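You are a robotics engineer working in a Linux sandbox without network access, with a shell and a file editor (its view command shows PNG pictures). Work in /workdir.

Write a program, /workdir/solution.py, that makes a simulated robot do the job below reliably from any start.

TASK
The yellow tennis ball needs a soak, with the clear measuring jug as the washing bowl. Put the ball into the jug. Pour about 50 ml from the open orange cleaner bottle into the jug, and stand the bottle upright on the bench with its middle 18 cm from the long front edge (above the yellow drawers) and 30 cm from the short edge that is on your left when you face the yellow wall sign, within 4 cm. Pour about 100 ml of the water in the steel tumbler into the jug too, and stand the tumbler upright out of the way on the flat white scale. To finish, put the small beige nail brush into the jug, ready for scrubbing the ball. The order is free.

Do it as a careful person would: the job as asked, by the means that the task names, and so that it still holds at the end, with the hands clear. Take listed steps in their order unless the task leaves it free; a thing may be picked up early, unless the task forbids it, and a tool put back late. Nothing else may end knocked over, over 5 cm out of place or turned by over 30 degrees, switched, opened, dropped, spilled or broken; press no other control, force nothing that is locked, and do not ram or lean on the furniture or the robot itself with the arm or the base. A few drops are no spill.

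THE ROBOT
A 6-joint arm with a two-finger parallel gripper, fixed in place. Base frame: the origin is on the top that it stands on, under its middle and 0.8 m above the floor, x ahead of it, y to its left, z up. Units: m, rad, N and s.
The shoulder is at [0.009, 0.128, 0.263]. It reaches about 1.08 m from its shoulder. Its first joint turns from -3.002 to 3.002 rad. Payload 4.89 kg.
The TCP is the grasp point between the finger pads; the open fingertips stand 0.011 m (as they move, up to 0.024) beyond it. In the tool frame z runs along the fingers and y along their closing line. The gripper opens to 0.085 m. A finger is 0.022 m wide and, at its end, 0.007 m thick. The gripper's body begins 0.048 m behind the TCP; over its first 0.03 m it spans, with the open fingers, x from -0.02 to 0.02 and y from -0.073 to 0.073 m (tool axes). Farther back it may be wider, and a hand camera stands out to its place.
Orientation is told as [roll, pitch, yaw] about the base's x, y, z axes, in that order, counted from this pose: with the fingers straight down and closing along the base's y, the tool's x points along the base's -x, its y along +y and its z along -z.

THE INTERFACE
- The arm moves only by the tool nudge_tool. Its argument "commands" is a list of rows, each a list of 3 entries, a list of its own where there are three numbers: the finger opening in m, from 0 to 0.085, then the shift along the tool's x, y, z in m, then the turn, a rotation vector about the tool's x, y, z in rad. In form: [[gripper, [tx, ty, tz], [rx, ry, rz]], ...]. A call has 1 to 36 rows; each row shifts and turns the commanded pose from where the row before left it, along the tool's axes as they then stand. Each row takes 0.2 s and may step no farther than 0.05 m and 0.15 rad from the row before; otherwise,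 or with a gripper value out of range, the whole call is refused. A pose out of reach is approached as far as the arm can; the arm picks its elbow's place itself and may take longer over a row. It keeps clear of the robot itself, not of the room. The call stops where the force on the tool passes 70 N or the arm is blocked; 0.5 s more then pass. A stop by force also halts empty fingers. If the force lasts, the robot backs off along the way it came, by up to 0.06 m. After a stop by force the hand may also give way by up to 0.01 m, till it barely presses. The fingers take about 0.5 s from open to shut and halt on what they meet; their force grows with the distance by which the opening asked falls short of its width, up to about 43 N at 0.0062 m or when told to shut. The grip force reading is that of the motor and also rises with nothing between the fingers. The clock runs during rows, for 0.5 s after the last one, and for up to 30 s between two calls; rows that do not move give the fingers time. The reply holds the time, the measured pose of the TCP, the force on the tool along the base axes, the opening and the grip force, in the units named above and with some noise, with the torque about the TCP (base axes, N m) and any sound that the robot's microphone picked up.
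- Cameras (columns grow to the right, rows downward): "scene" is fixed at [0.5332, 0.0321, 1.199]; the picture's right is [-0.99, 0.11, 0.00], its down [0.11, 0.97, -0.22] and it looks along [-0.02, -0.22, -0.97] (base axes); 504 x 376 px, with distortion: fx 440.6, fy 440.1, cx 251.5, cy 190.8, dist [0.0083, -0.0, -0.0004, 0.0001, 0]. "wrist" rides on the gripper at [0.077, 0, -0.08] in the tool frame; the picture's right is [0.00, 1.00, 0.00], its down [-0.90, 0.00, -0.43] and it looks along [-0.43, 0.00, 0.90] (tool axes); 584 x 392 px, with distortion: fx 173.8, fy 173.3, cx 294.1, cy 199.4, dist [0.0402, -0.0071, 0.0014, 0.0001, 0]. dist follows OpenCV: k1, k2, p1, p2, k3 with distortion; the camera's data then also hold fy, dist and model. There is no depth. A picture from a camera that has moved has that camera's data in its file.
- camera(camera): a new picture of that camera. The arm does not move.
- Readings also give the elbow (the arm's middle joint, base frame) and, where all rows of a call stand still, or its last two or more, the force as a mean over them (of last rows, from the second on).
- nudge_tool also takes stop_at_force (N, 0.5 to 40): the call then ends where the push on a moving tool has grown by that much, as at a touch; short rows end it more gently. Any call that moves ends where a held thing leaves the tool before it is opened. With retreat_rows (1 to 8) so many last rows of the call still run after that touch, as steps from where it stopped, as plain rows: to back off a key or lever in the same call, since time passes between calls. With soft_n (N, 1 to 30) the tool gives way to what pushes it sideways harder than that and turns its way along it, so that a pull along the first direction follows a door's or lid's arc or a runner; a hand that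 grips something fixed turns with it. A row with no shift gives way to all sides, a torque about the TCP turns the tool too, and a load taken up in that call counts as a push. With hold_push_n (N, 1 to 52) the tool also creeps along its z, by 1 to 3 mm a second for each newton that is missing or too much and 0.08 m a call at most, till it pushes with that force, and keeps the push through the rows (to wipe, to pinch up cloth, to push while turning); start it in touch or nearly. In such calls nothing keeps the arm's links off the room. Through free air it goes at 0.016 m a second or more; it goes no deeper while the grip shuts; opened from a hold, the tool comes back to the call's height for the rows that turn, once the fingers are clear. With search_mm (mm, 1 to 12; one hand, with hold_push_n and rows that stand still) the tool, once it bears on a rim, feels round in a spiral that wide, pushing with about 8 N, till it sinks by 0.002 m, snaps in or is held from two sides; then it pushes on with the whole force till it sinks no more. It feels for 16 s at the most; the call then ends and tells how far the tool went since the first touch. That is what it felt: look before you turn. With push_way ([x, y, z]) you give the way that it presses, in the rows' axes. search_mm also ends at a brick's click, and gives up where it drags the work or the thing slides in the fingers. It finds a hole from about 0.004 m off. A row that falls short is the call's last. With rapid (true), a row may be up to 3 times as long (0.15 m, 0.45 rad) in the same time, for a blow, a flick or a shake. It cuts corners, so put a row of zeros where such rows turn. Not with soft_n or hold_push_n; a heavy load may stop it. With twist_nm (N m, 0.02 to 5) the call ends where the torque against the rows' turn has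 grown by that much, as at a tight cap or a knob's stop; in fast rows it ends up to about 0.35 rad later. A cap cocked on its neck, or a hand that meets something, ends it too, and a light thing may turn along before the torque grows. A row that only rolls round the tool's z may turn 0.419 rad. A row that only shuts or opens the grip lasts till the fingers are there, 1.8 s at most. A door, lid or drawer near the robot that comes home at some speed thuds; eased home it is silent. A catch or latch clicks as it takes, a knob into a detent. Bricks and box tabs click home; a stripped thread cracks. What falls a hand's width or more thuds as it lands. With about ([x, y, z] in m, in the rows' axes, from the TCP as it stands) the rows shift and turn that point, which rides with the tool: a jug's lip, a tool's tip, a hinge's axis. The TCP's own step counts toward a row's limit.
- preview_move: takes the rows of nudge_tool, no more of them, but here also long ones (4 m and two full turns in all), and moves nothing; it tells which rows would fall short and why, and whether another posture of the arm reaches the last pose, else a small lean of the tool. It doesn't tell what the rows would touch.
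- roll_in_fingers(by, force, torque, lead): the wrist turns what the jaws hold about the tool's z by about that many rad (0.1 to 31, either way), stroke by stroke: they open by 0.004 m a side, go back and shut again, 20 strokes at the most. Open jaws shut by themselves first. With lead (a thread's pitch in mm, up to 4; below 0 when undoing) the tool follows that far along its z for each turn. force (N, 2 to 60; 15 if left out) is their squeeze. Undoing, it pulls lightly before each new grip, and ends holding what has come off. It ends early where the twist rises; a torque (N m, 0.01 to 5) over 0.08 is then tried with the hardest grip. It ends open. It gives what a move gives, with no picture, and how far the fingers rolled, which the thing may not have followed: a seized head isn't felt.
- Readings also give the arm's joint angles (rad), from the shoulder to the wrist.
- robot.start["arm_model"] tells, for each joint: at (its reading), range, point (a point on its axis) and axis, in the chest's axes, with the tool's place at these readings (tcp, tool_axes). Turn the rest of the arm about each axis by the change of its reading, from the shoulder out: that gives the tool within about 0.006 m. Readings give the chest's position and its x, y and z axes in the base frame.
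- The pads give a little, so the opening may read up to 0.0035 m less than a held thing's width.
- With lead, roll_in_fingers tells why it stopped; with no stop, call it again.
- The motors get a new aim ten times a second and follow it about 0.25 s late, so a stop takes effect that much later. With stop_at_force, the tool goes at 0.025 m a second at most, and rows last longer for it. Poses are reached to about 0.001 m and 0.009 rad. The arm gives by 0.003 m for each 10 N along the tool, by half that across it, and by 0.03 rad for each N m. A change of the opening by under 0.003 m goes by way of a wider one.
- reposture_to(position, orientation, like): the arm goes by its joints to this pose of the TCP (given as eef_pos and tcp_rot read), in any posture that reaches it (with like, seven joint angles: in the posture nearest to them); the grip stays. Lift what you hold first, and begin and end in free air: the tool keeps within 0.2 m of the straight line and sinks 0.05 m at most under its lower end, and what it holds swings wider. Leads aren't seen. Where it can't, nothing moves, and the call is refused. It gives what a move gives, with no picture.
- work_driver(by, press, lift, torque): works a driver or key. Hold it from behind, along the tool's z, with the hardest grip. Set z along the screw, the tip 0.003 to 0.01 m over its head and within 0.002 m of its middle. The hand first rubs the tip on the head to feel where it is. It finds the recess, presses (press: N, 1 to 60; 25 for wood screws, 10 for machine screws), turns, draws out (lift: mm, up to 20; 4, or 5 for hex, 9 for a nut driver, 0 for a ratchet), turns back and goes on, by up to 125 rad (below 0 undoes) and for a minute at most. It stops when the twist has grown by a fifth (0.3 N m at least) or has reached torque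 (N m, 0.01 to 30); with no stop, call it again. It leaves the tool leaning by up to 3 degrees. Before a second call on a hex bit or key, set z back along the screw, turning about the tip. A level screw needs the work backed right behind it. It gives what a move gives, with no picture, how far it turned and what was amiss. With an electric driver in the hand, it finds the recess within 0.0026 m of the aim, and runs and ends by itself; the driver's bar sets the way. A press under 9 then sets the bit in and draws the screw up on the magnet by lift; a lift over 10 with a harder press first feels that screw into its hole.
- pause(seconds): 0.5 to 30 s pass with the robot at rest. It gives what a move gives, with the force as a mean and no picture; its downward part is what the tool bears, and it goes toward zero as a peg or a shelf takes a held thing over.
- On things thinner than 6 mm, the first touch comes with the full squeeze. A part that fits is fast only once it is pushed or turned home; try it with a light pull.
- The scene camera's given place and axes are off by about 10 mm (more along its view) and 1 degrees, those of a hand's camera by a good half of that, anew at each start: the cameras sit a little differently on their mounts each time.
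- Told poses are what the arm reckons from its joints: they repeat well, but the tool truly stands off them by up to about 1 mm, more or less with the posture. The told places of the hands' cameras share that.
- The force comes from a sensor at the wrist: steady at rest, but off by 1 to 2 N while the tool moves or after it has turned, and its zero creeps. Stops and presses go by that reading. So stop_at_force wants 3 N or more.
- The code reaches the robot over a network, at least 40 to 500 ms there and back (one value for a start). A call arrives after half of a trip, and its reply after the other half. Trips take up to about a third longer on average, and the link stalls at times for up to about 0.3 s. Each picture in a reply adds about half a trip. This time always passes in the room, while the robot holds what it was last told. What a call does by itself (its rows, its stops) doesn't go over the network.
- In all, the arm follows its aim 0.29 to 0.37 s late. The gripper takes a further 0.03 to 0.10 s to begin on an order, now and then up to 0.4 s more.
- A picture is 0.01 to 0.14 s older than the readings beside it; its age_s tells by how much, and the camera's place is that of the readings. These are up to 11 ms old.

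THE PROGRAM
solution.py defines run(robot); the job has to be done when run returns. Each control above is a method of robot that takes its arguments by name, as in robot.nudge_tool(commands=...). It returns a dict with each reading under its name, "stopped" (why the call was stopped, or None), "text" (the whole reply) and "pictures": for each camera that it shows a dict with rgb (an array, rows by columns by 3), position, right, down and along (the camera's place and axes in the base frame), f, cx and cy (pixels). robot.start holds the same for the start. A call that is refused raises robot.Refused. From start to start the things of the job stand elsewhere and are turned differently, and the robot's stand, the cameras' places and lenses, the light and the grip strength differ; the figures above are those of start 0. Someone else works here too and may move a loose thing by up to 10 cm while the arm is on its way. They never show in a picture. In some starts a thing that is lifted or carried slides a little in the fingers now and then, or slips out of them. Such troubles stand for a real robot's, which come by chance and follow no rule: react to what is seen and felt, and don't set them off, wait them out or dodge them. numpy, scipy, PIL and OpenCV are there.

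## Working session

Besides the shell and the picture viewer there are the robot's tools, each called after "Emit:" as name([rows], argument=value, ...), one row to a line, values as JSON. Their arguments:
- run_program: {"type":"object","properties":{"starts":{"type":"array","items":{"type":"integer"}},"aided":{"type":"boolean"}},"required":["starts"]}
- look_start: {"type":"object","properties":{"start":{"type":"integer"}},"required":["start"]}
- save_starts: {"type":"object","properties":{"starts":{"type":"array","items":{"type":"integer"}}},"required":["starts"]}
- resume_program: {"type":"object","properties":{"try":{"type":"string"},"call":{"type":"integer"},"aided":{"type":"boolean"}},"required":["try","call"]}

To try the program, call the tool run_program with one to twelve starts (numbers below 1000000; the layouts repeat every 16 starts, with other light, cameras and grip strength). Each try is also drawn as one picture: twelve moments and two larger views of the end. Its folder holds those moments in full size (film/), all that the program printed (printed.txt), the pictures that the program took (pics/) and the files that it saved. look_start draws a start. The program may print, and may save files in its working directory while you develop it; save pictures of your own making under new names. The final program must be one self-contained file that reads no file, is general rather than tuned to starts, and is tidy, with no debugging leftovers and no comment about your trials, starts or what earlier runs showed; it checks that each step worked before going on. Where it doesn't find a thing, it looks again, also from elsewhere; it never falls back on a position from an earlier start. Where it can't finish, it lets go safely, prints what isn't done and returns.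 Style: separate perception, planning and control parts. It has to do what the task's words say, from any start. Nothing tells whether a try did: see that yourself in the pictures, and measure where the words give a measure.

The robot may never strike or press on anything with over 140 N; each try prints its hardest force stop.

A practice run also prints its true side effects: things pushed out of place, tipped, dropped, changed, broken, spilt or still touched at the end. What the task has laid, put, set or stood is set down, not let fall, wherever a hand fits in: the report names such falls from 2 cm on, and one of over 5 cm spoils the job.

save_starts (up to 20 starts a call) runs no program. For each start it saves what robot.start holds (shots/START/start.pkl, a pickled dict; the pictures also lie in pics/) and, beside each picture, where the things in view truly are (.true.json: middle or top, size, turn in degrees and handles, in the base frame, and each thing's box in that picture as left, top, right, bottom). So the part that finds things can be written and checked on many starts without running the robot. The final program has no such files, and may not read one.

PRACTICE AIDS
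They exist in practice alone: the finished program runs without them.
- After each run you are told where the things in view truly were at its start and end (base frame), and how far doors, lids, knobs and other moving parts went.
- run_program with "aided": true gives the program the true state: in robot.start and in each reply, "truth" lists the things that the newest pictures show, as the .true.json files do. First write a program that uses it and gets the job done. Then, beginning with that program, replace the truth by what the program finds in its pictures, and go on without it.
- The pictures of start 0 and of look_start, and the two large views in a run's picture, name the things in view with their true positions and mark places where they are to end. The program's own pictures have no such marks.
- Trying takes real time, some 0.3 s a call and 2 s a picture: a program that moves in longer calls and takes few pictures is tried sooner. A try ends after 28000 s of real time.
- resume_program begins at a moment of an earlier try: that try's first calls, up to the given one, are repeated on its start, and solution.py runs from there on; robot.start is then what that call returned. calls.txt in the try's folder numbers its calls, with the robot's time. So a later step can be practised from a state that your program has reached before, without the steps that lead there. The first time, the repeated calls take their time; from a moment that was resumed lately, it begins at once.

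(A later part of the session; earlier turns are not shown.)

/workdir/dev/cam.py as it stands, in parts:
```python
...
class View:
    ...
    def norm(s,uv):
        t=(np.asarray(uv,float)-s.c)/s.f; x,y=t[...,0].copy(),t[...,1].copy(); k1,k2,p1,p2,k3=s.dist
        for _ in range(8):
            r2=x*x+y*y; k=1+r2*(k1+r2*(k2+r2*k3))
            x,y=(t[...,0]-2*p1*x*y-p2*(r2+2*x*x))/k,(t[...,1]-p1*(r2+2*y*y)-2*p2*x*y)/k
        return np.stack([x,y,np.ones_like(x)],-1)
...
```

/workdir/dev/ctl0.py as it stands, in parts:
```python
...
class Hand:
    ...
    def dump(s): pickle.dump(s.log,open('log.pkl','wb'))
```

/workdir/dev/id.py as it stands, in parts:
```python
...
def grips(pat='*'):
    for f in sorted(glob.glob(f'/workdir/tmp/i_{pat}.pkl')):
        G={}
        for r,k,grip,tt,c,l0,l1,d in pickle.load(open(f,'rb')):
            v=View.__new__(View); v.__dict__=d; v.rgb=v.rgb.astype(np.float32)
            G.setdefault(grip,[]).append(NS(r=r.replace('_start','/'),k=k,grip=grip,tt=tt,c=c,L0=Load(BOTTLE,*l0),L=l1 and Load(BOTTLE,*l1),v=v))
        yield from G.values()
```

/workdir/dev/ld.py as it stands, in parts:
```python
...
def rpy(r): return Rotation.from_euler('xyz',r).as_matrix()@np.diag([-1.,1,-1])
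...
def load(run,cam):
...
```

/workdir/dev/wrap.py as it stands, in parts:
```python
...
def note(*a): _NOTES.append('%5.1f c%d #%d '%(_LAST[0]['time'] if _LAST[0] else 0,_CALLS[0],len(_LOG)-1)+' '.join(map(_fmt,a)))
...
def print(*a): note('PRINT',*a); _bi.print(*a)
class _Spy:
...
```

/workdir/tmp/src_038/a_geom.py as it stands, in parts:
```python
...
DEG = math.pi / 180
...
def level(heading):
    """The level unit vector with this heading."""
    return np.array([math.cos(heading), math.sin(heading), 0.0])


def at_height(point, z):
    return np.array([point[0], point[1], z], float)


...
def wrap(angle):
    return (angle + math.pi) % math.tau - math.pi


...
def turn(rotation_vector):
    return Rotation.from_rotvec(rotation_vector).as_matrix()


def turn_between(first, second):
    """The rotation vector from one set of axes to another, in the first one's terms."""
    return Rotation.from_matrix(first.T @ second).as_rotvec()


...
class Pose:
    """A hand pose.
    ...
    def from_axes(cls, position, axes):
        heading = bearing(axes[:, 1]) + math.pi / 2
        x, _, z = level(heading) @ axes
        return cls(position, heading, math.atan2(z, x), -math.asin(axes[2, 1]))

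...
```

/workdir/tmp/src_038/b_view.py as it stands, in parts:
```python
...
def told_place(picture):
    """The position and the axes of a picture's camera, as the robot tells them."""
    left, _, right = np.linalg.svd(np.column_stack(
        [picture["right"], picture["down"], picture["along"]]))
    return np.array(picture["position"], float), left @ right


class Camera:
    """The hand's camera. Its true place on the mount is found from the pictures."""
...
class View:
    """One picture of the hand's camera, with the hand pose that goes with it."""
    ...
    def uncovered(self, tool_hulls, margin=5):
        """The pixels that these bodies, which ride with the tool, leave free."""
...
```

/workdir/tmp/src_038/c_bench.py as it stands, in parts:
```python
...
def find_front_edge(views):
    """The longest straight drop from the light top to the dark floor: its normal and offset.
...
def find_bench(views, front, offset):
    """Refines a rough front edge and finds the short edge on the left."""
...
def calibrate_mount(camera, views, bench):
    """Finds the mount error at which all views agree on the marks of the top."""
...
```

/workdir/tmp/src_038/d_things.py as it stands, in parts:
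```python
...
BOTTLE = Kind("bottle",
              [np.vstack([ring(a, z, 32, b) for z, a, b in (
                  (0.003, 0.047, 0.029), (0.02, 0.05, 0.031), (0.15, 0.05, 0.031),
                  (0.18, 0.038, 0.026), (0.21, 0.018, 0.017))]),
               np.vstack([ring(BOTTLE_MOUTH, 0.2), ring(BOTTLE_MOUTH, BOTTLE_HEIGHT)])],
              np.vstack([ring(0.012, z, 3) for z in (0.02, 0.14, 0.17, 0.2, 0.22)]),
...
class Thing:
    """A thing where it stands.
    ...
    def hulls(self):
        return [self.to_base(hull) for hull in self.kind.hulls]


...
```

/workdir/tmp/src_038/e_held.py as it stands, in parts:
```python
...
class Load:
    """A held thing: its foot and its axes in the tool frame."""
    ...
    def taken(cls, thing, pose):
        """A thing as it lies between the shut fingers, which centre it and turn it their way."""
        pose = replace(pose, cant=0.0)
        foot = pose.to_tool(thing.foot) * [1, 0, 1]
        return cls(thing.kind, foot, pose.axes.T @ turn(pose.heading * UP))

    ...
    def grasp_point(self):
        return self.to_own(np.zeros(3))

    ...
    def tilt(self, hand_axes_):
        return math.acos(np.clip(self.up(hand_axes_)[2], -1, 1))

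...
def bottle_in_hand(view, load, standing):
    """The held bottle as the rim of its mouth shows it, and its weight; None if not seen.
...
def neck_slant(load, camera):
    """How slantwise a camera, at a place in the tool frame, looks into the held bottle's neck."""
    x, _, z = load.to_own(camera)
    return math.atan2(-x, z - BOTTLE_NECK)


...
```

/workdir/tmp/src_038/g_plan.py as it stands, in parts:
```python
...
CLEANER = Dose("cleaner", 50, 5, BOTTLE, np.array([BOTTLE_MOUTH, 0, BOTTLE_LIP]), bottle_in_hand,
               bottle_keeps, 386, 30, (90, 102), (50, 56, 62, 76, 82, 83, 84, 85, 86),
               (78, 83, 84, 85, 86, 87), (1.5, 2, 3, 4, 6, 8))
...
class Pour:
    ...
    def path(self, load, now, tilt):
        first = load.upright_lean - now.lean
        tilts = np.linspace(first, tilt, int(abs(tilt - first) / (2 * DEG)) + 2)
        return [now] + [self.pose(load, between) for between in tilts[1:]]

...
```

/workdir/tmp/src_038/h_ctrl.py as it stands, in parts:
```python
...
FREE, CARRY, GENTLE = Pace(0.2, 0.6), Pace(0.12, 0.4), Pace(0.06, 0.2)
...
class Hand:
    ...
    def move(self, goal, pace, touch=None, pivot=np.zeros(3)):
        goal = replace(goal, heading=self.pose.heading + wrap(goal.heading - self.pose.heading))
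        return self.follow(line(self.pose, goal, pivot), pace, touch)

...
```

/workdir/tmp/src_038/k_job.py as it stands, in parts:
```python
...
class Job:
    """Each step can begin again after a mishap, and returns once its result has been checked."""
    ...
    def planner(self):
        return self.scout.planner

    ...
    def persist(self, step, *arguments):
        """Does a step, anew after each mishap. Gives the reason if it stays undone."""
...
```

```bash
cd /workdir && cat > dev/replay.py <<'EOF'
"""tracks the held bottle through the saved pictures of a plain run"""
exec(open('/workdir/dev/ld.py').read())
import os
def pics_of(r):
    fs=sorted(glob.glob(f'/workdir/runs/{r}/pics/*_wrist.json'),key=lambda f:int(f.split('/')[-1].split('_')[0]))
    out=[]
    for f in fs:
        c=json.load(open(f)); c['rgb']=np.array(Image.open(f[:-4]+'png').convert('RGB')); c['n']=int(f.split('/')[-1].split('_')[0]); out.append(c)
    return out
def camera_of(r,pics):
    s=pickle.load(open('/workdir/shots/0/start.pkl','rb'))
    cam=Camera(s['pictures']['wrist'],np.array(s['eef_pos']),rpy(s['tcp_rot']))
    return cam
def calibrated(r):
    pics=pics_of(r); cam=camera_of(r,pics); f=f'/workdir/tmp/rc_{r}.pkl'
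    if not os.path.exists(f):
        V=[View(p,cam,.085) for p in pics[1:13]]
        V=[v for v in V if v.position[2]>.4]
        front,off=find_front_edge(V[:2])
        rough=find_bench(V,front,off); calibrate_mount(cam,V,rough); pickle.dump((cam.mount_error,cam.bench_colour),open(f,'wb'))
    cam.mount_error,cam.bench_colour=pickle.load(open(f,'rb')); return pics,cam
def nominal(v,short=.003):
    pose=Pose.from_axes(v.hand_position,v.hand_axes)
    return Load.taken(Thing(BOTTLE,at_height(pose.position+short*level(pose.heading),0)),pose)
if __name__=='__main__':
    r=sys.argv[1]; pics,cam=calibrated(r); print(cam.mount_error.round(4)); grips=[int(a) for a in sys.argv[2].split(',')]; end=int(sys.argv[3])
    L=None; line_=[]
    for p in pics:
        if p['n']<grips[0] or p['n']>end: continue
        v=View(p,cam,.061); st=p['n'] in grips
        if st: L=nominal(v); print('\nGRIP')
        lean=Pose.from_axes(v.hand_position,v.hand_axes).lean/DEG
        if not st and lean>40 and v.hand_position[2]<.27 and p['n']>min(g for g in grips if g<=p['n'] and all(not(g<h<=p['n']) for h in grips))+12: continue
        v.clear&=v.uncovered(L.hulls(),10); N,a=bottle_in_hand(v,L,st); L=N or L
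        if st or lean<20: print('%d t%.1f u%.1f s%.1f z%.0f %s%s |'%(p['n'],L.tilt(v.hand_axes)/DEG,L.upright_lean/DEG,neck_slant(L,v.in_tool)/DEG,L.grasp_point[2]*1e3,'-' if a is None else '[%.0f]'%a,'' if N else ' LOST'),end=' ')
EOF
time python3 dev/replay.py 038_start121 043,260,316,371 567
```

```text
[-0.002  -0.0056 -0.0117  0.0041 -0.0004  0.0084]

GRIP
43 t0.2 u58.2 s33.1 z148 - | 54 t49.5 u57.6 s31.7 z148 - | 56 t55.8 u57.2 s31.0 z148 - | 58 t61.7 u57.2 s30.8 z148 - | 61 t76.5 u57.6 s31.0 z148 - | 63 t81.8 u57.5 s30.9 z148 [395] | 65 t83.1 u57.6 s30.9 z148 [391] | 68 t84.1 u57.7 s30.9 z148 [393] | 70 t85.1 u57.6 s30.9 z148 [390] | 72 t85.7 u57.5 s30.7 z148 [395] | 75 t85.8 u57.4 s30.6 z148 [392] | 78 t93.5 u57.4 s30.6 z148 - | 81 t93.7 u57.6 s30.7 z148 - | 83 t93.5 u57.4 s30.5 z148 - | 86 t93.3 u57.2 s30.4 z148 - | 88 t93.4 u57.3 s30.5 z148 - | 92 t93.3 u57.2 s30.4 z148 - | 95 t78.3 u57.3 s30.5 z148 - | 98 t82.7 u57.3 s30.4 z148 [401] | 100 t84.1 u57.3 s30.4 z148 [391] | 102 t84.7 u57.4 s30.4 z148 [384] | 104 t86.1 u57.3 s30.4 z148 [378] | 106 t87.1 u57.2 s30.3 z148 [375] | 109 t86.2 u57.3 s30.3 z148 [378] | 112 t94.4 u57.5 s30.4 z148 - | 114 t94.0 u57.1 s30.1 z148 - | 117 t94.2 u57.3 s30.3 z148 - | 119 t94.3 u57.4 s30.3 z148 - | 122 t94.2 u57.2 s30.2 z148 - | 124 t94.3 u57.4 s30.3 z148 - | 128 t77.9 u57.3 s30.3 z148 - | 130 t83.0 u57.2 s30.1 z148 [378] | 132 t83.6 u57.1 s30.0 z148 [383] | 134 t85.3 u57.1 s30.0 z148 [372] | 137 t86.0 u57.2 s30.0 z148 [374] | 139 t87.1 u57.1 s30.0 z148 [368] | 141 t86.8 u57.2 s30.0 z148 [367] | 144 t94.5 u56.9 s29.8 z148 - | 147 t94.6 u57.0 s29.9 z148 - | 149 t94.5 u56.9 s29.8 z148 - | 151 t94.5 u56.9 s29.8 z148 - | 154 t94.5 u56.9 s29.8 z148 - | 156 t94.6 u57.0 s29.8 z148 - | 160 t78.2 u57.1 s29.9 z148 - | 162 t83.0 u57.1 s29.9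 z148 [361] | 164 t83.7 u57.0 s29.8 z148 [364] | 166 t85.2 u57.1 s29.8 z148 [371] | 168 t85.9 u57.1 s29.8 z148 [364] | 170 t87.0 u57.0 s29.7 z148 [358] | 172 t87.4 u57.0 s29.7 z148 [356] | 176 t95.2 u56.8 s29.5 z148 - | 178 t95.2 u56.8 s29.5 z148 - | 180 t95.3 u56.9 s29.6 z148 - | 182 t95.2 u56.8 s29.5 z148 - | 185 t95.1 u56.7 s29.4 z148 - | 187 t95.0 u56.6 s29.3 z148 - | 190 t95.5 u56.9 s29.5 z148 - | 193 t95.5 u56.9 s29.5 z148 - | 195 t95.5 u56.9 s29.5 z148 - | 197 t95.4 u56.7 s29.4 z148 - | 199 t95.1 u56.5 s29.2 z148 - | 202 t95.2 u56.6 s29.2 z148 - | 205 t78.6 u56.9 s29.4 z148 - | 207 t82.9 u56.8 s29.3 z148 - | 209 t83.9 u56.7 s29.3 z148 - | 211 t85.1 u56.8 s29.3 z148 - | 213 t85.8 u56.8 s29.3 z148 - | 215 t87.0 u56.8 s29.3 z148 - | 219 t78.1 u56.8 s29.2 z148 - | 221 t83.0 u56.8 s29.2 z148 - | 223 t83.7 u56.7 s29.1 z148 - | 225 t85.0 u56.8 s29.1 z148 - | 227 t86.1 u56.7 s29.1 z148 - | 229 t87.0 u56.7 s29.0 z148 - | 
GRIP
260 t0.0 u58.1 s33.4 z148 - | 269 t47.2 u55.3 s27.5 z148 - | 271 t55.0 u54.4 s25.4 z148 - | 273 t62.1 u54.7 s25.3 z148 - | 275 t75.8 u54.5 s24.9 z148 - | 277 t81.8 u54.4 s24.8 z148 - | 279 t83.2 u54.3 s24.7 z148 - | 281 t83.9 u54.1 s24.5 z148 - | 284 t84.7 u54.2 s24.6 z148 - | 286 t86.3 u54.1 s24.5 z148 - | 
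GRIP
316 t0.4 u58.2 s32.9 z148 - | 325 t45.4 u53.3 s22.7 z148 - | 327 t55.9 u53.7 s22.9 z148 - | 329 t62.3 u54.0 s23.1 z148 - | 331 t76.0 u53.9 s22.8 z148 - | 333 t81.6 u53.6 s22.6 z148 - | 335 t82.9 u53.5 s22.5 z148 - | 337 t83.9 u53.2 s22.2 z148 - | 339 t84.7 u53.2 s22.2 z148 - | 341 t86.1 u53.2 s22.2 z148 - | 
GRIP
371 t0.3 u58.2 s33.3 z148 - | 380 t46.6 u54.6 s25.9 z148 - | 382 t56.3 u54.6 s25.5 z148 - | 384 t62.1 u54.7 s25.3 z148 - | 386 t76.0 u54.7 s24.9 z148 - | 388 t81.7 u54.6 s24.8 z148 - | 390 t82.7 u54.5 s24.7 z148 - | 392 t84.1 u54.4 s24.6 z148 - | 394 t84.6 u54.3 s24.5 z148 - | 396 t85.9 u54.2 s24.4 z148 - | 398 t86.9 u54.0 s24.2 z148 - | 401 t95.1 u54.3 s24.5 z148 - | 403 t95.2 u54.4 s24.5 z148 - | 405 t95.2 u54.4 s24.5 z148 - | 408 t95.2 u54.4 s24.5 z148 - | 410 t95.2 u54.4 s24.5 z148 - | 412 t95.2 u54.4 s24.5 z148 - | 415 t78.3 u54.4 s24.4 z148 - | 417 t82.8 u54.2 s24.2 z148 - | 419 t83.7 u54.1 s24.1 z148 - | 421 t85.0 u54.2 s24.2 z148 - | 423 t85.9 u54.0 s24.0 z148 - | 425 t87.0 u53.9 s23.9 z148 - | 429 t78.4 u54.4 s24.2 z148 - | 431 t82.6 u54.1 s23.9 z148 - | 433 t84.1 u53.9 s23.7 z148 - | 435 t84.9 u53.9 s23.7 z148 - | 437 t86.0 u53.9 s23.7 z148 - | 439 t86.8 u53.8 s23.6 z148 - | 441 t86.8 u53.6 s23.4 z148 - | 444 t95.7 u54.2 s23.8 z148 - | 446 t95.6 u54.1 s23.8 z148 - | 448 t95.6 u54.1 s23.7 z148 - | 450 t95.7 u54.2 s23.8 z148 - | 452 t95.6 u54.1 s23.7 z148 - | 455 t95.6 u54.1 s23.8 z148 - | 458 t78.0 u54.1 s23.5 z148 - | 460 t82.6 u53.6 s23.2 z149 - | 462 t84.1 u53.7 s23.2 z148 - | 464 t84.7 u53.7 s23.1 z148 - | 466 t86.0 u53.5 s23.0 z148 - | 468 t87.1 u53.5 s22.9 z148 - | 471 t78.3 u53.7 s23.0 z149 - | 473 t82.5 u53.6 s22.8 z149 - | 475 t84.1 u53.4 s22.6 z149 - | 477 t84.8 u53.3 s22.5 z149 - | 479 t86.0 u53.3 s22.4 z149 - | 481 t86.7 u53.1 s22.2 z149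 - | 483 t87.0 u53.2 s22.3 z149 - | 486 t95.9 u53.9 s22.8 z148 - | 489 t96.0 u54.0 s22.9 z148 - | 491 t96.0 u54.0 s22.9 z148 - | 493 t95.9 u53.9 s22.9 z148 - | 495 t95.8 u53.8 s22.8 z148 - | 497 t95.8 u53.8 s22.8 z148 - | 500 t76.7 u52.3 s19.9 z149 - | 502 t82.3 u51.9 s19.1 z149 - | 504 t84.0 u52.0 s19.1 z149 - | 506 t85.2 u52.1 s19.1 z149 - | 508 t86.1 u51.9 s19.0 z149 - | 510 t86.8 u52.0 s19.0 z149 - | 514 t78.1 u51.9 s18.6 z149 - | 516 t82.6 u51.6 s18.2 z149 - | 518 t84.0 u51.7 s18.3 z149 - | 520 t84.8 u51.6 s18.2 z149 - | 522 t86.2 u51.7 s18.2 z149 - | 524 t86.8 u51.6 s18.1 z149 - | 526 t87.2 u51.7 s18.2 z149 - | 529 t95.1 u51.7 s18.1 z149 - | 531 t95.2 u51.8 s18.2 z149 - | 533 t95.0 u51.6 s18.0 z149 - | 535 t95.3 u51.9 s18.2 z149 - | 537 t94.9 u51.4 s17.8 z149 - | 540 t95.1 u51.7 s17.9 z149 - | 543 t77.6 u51.4 s17.7 z149 - | 545 t82.8 u51.3 s17.5 z149 - | 547 t84.4 u51.4 s17.6 z149 - | 549 t84.9 u51.3 s17.4 z149 - | 551 t85.7 u51.3 s17.5 z149 - | 553 t87.2 u51.5 s17.6 z149 - | 556 t78.1 u51.4 s17.5 z149 - | 558 t82.9 u51.4 s17.5 z149 - | 560 t84.0 u51.3 s17.5 z149 - | 562 t84.8 u51.4 s17.5 z149 - | 564 t85.9 u51.4 s17.5 z149 - | 566 t87.0 u51.4 s17.5 z149 - | 
real	0m25.195s
user	0m35.662s
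sys	0m1.615s
```

Emit:
save_starts(starts=[121])

```text
shots/121: start.pkl, pics/000_scene.true.json, pics/000_wrist.true.json
```

```bash
cd /workdir && cat > dev/fake.py <<'EOF'
"""replays a plain run's saved pictures through the program, up to the end of the cleaner's pour"""
import os
exec(open('/workdir/dev/replay.py').read().split("if __name__")[0])
exec(open('/workdir/dev/wrap.py').read())
r=sys.argv[1]; pics=pics_of(r)[1:]; cam0=camera_of(r,pics)
s0=pickle.load(open('/workdir/shots/0/start.pkl','rb'))
def pose_of(p):
    pos,ax=told_place(p); return pos+ax@cam0.hand_offset,ax@cam0.hand_turn
class Fake:
    class Refused(Exception): pass
    def __init__(s):
        s.k=0; s.p,s.a=pose_of(pics[0]); s.w=.085
        f='/workdir/shots/%s/start.pkl'%r.split('start')[1]
        s.start=dict(pickle.load(open(f,'rb'))) if os.path.exists(f) else dict(s0,**s.reply(),pictures={'wrist':pics[0]})
    def reply(s):
        p,a=pose_of(pics[s.k])
        if np.linalg.norm(p-s.p)<.004 and np.linalg.norm(turn_between(a,s.a))<.02: s.p,s.a=p,a
        return dict(eef_pos=s.p,tcp_rot=Rotation.from_matrix(s.a*[-1,1,-1]).as_euler('xyz'),gripper_width=s.w,stopped=None,time=pics[s.k]['n'],grip_force=0,wrist_force=[0,0,0])
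    def nudge_tool(s,commands,**k):
        for w,t,rv in commands: s.p=s.p+s.a@t; s.a=s.a@turn(rv); s.w=max(w,.0612)
        return s.reply()
    def pause(s,seconds): return s.reply()
    def camera(s,camera):
        p=pics[s.k]; q,a=pose_of(p); d=np.linalg.norm(q-s.p),np.linalg.norm(turn_between(a,s.a))
        if d[0]>.008 or d[1]>.02: note('DIVERGED',p['n'],d[0]*1e3,d[1]/DEG)
        s.k+=1; return {'pictures':{'wrist':p}}
Job.feel_down=lambda s,p:(s.hand.move(p,GENTLE),0.0)[1]
spy=_Spy(Fake()); job=Job(spy); job.persist(job.scout.survey); note('mount',job.hand.camera.mount_error*1e3,job.planner.camera*1e3)
try: job.persist(job.pour,CLEANER)
except Exception as e: note('END',repr(e))
open('/workdir/tmp/fake_%s.txt'%r,'w').write('\n'.join(_NOTES)+'\n')
EOF
time python3 dev/fake.py 038_start121; grep -v "watch\|track\|found" tmp/fake_038_start121.txt | cut -c1-150 | head -70
```

```text
Trying again, since the cleaner cannot be gauged.
Trying again, since the bottle does not show where it was.
Trying again, since the bottle does not show where it was.
 29.0 c23 #11 mount [ -1.9  -5.6 -11.9   4.   -0.4   8.2] [ 86.7  -2.3 -86.7]
 29.0 c23 #11 grasp bottle [269.2  58.    0. ] [  0.   3. 148.]
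 43.0 c33 #15 width 0.0612 0
 72.0 c58 #27 ACCOUNT cleaner [393.5 391.3 393.1 389.8 390.7] full 391 left 391
 92.0 c73 #34 ran 270 aim 93.62 got 93.23
106.0 c86 #40 ACCOUNT cleaner [400.5 390.5 383.7 383.1 375.3] tilt 93.29 left 383 surplus 3.5 poured 7.65
124.0 c101 #47 ran 270 aim 94.10 got 94.16
139.0 c114 #53 ACCOUNT cleaner [377.8 382.5 371.7 373.9 373.5] tilt 94.01 left 374 surplus 12 poured 17.3
156.0 c129 #60 ran 270 aim 94.82 got 94.54
170.0 c142 #66 ACCOUNT cleaner [359.6 363.7 371.1 364.1 358. ] tilt 94.66 left 362 surplus 16.2 poured 29.3
187.0 c157 #73 ran 270 aim 95.31 got 94.91
190.0 c160 #73 DIVERGED 190 15.3 17.1
193.0 c162 #74 DIVERGED 193 6.43 12.4
195.0 c164 #75 DIVERGED 195 5.76 11.4
197.0 c166 #76 DIVERGED 197 5.49 10.4
199.0 c168 #77 DIVERGED 199 5.23 9.28
202.0 c170 #78 DIVERGED 202 4.96 8.03
215.0 c183 #85 ACCOUNT cleaner [] tilt 95.20 left 348 surplus 16.2 poured 42.7
219.0 c185 #85 PRINT Trying again, since the cleaner cannot be gauged.
219.0 c186 #85 set_down [270.   56.8   0. ] [0. 0. 0.] z 147
219.0 c190 #85 DIVERGED 219 235 78.1
221.0 c192 #86 DIVERGED 221 218 83
223.0 c194 #87 DIVERGED 223 216 83.7
225.0 c198 #88 grasp bottle [270.  58.   0.] [  0.   3. 148.]
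225.0 c200 #88 DIVERGED 225 199 86.2
227.0 c202 #89 DIVERGED 227 187 87.3
229.0 c204 #90 DIVERGED 229 190 88.3
237.0 c206 #91 DIVERGED 237 134 1.25
239.0 c208 #92 PRINT Trying again, since the bottle does not show where it was.
239.0 c209 #92 DIVERGED 239 135 1.93
242.0 c211 #93 DIVERGED 242 245 45.2
250.0 c213 #94 DIVERGED 250 95.9 34.5
253.0 c215 #95 DIVERGED 253 170 47
255.0 c217 #96 DIVERGED 255 212 58.8
257.0 c219 #97 DIVERGED 257 235 58.9
257.0 c219 #98 grasp bottle [268.4  61.    0. ] [  0.1   2.  148. ]
260.0 c221 #98 DIVERGED 260 199 2.97
263.0 c223 #99 DIVERGED 263 96 5.18
266.0 c225 #100 PRINT Trying again, since the bottle does not show where it was.
266.0 c226 #100 DIVERGED 266 180 3.95
269.0 c228 #101 DIVERGED 269 121 10.4
271.0 c230 #102 DIVERGED 271 160 27.4
273.0 c232 #103 DIVERGED 273 307 21.9
275.0 c234 #104 DIVERGED 275 357 23.6
277.0 c236 #105 DIVERGED 277 292 29.1
277.0 c237 #106 DIVERGED 279 292 30.6
281.0 c239 #107 DIVERGED 281 638 31.3
284.0 c241 #108 DIVERGED 284 510 43.5
286.0 c243 #109 DIVERGED 286 333 45.2
293.0 c245 #110 DIVERGED 293 257 18.8
296.0 c247 #111 DIVERGED 296 377 19.5
298.0 c249 #112 DIVERGED 298 262 30.1
306.0 c251 #113 DIVERGED 306 278 22.3
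308.0 c253 #114 DIVERGED 308 446 22.1
311.0 c255 #115 DIVERGED 311 356 23.5
311.0 c256 #116 DIVERGED 313 373 23.5
316.0 c258 #117 DIVERGED 316 399 47.8
319.0 c260 #118 DIVERGED 319 262 58.6
321.0 c262 #119 DIVERGED 321 238 53.9
325.0 c264 #120 DIVERGED 325 178 50.4
327.0 c266 #121 DIVERGED 327 238 49.6
329.0 c268 #122 DIVERGED 329 224 34.6
331.0 c270 #123 DIVERGED 331 318 61
333.0 c272 #124 DIVERGED 333 477 66.6
335.0 c274 #125 DIVERGED 335 422 73
real	0m23.617s
user	0m29.081s
sys	0m0.484s
```

```bash
cd /workdir && cat > dev/replay2.py <<'EOF'
"""per grip of a plain run: slants, leans and gauge readings"""
exec(open('/workdir/dev/replay.py').read().split("if __name__")[0])
def series(r):
    pics,cam=calibrated(r); V=[View(p,cam,.061) for p in pics[13:]]
    P=[Pose.from_axes(v.hand_position,v.hand_axes) for v in V]; out=[]; L=None
    for k,(v,p) in enumerate(zip(V,P)):
        if k+1<len(P) and p.lean>55*DEG and abs(p.position[2]-.148)<.004 and P[k+1].position[2]>.2 and P[k+1].lean>45*DEG:
            L=nominal(v,.003 if p.lean<59.5*DEG else .002); st=True; out.append([]); low=False
        elif L is None: continue
        else: st=False
        low|=p.lean<10*DEG
        if low and p.lean>40*DEG: L=None; continue
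        v.clear&=v.uncovered(L.hulls(),10); N,a=bottle_in_hand(v,L,st); L=N or L
        out[-1].append(dict(n=pics[13+k]['n'],lean=p.lean/DEG,head=p.heading/DEG,tilt=L.tilt(v.hand_axes)/DEG,up=L.upright_lean/DEG,slant=neck_slant(L,v.in_tool)/DEG,z=L.grasp_point[2]*1e3,a=a,load=(L.foot,L.axes),lost=N is None))
    return V[0].in_tool,out
if __name__=='__main__':
  for r in sys.argv[1:]:
    f=f'/workdir/tmp/se_{r}.pkl'
    if not os.path.exists(f): pickle.dump(series(r),open(f,'wb'))
    c,out=pickle.load(open(f,'rb')); print(r[-3:],'cam',(c*1e3).round())
    for g in out:
        s='  grip l%.0f h%.0f s%.0f:'%(g[0]['lean'],g[0]['head'],g[0]['slant']); i=0
        while i<len(g):
            go=g[i]['tilt']>90; j=i
            while j<len(g) and (g[j]['tilt']>90)==go: j+=1
            h=[x for x in g[i:j] if x['tilt']>80]
            if go: s+=' GO%.1f'%np.median([x['tilt'] for x in h[-5:]])
            elif h: A=[x['a'] for x in h if x['a']]; s+=' (u%.1f s%.0f z%.0f %s)'%(h[-1]['up'],h[-1]['slant'],h[-1]['z'],'%.0f/%d'%(np.median(A),len(A)) if A else '--')
            i=j
        print(s)
EOF
time (python3 dev/replay2.py $(for i in 112 113 114 115 116 117; do echo 038_start$i; done) > tmp/r1.txt 2>&1 & python3 dev/replay2.py $(for i in 118 119 120 121 122 123; do echo 038_start$i; done) > tmp/r2.txt 2>&1; wait); cat tmp/r1.txt tmp/r2.txt
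```

```text
112 cam [ 75.   1. -70.]
  grip l58 h264 s38:
  grip l58 h-57 s39: (u58.4 s39 z149 382/6) GO94.2 (u58.4 s39 z149 366/6) GO95.0 (u58.3 s39 z149 346/6) GO95.6 (u58.2 s38 z149 329/5)
113 cam [ 71.   4. -76.]
  grip l58 h-78 s44: (u56.1 s34 z154 388/6) GO93.9 (u56.0 s34 z154 375/6) GO94.3 (u55.8 s33 z154 357/6) GO94.8 (u55.6 s33 z154 337/5)
114 cam [ 81.   0. -86.]
  grip l62 h215 s44: (u56.2 s33 z148 383/6) GO94.2 (u56.2 s33 z148 367/6) GO94.5 (u56.1 s33 z148 347/6) GO94.7 (u56.0 s33 z148 334/5)
115 cam [ 79.  -0. -77.]
  grip l61 h196 s41: (u58.4 s32 z152 380/6) GO94.2 (u58.2 s32 z152 361/6) GO94.8 (u58.1 s31 z152 343/6) GO95.1 (u58.0 s31 z152 326/5)
116 cam [ 78.  -2. -82.]
  grip l61 h197 s44: (u55.2 s26 z155 --)
  grip l61 h-60 s44: (u61.4 s44 z147 387/6) GO93.7 (u61.3 s44 z147 374/6) GO94.3 (u61.2 s44 z147 357/6) GO94.9 (u61.1 s43 z147 338/5)
117 cam [ 75.  -3. -78.]
  grip l58 h-63 s41: (u49.9 s21 z149 --)
  grip l58 h-55 s41: (u58.0 s40 z148 387/6) GO94.1 (u57.8 s40 z148 372/6) GO94.8 (u57.7 s39 z148 358/6) GO95.1 (u57.5 s39 z149 344/6) GO95.1 (u57.3 s38 z149 330/5)
118 cam [ 87.   5. -94.]
  grip l61 h209 s41: (u54.6 s28 z144 --)
  grip l61 h-48 s41: (u61.4 s41 z144 387/6) GO94.2 (u61.4 s41 z144 370/6) GO94.8 (u61.3 s41 z144 353/6) GO95.2 (u61.2 s41 z144 341/6) GO95.4 (u61.2 s41 z144 330/5)
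119 cam [ 73.   2. -82.]
  grip l58 h184 s44: (u58.3 s44 z149 389/6) GO93.7 (u58.3 s44 z149 378/6) GO94.3 (u58.2 s44 z149 362/6) GO94.7 (u58.1 s44 z149 348/6) GO94.7 (u58.0 s43 z149 335/5)
120 cam [ 76.   3. -77.]
  grip l58 h106 s41: (u58.2 s41 z146 385/6) GO94.1 (u58.0 s41 z146 369/6) GO94.7 (u57.8 s40 z146 351/6) GO94.8 (u57.7 s40 z146 338/5)
121 cam [ 87.  -2. -86.]
  grip l58 h-89 s33: (u57.4 s31 z148 392/6) GO93.4 (u57.3 s30 z148 381/6) GO94.2 (u57.2 s30 z148 373/6) GO94.5 (u57.0 s30 z148 363/6) GO95.4 (u56.7 s29 z148 --)
  grip l58 h269 s33: (u54.1 s25 z148 --)
  grip l58 h-88 s33: (u53.2 s22 z148 --)
  grip l58 h269 s33: (u54.0 s24 z148 --) GO95.2 (u53.6 s23 z148 --) GO95.6 (u53.2 s22 z149 --) GO95.9 (u51.7 s18 z149 --) GO95.1 (u51.4 s17 z149 --)
122 cam [ 78.   3. -81.]
  grip l58 h268 s40: (u58.3 s40 z148 387/6) GO94.3 (u58.2 s40 z148 372/6) GO94.9 (u58.2 s40 z148 350/6) GO95.5 (u58.1 s40 z148 333/5)
123 cam [ 85.  -2. -85.]
  grip l61 h102 s38: (u57.9 s33 z148 377/3)
  grip l58 h-49 s35: (u56.4 s31 z148 352/6) GO94.9 (u56.3 s31 z148 337/6) GO94.8 (u56.2 s30 z148 336/5)
real	1m55.282s
user	3m18.534s
sys	0m10.638s
```

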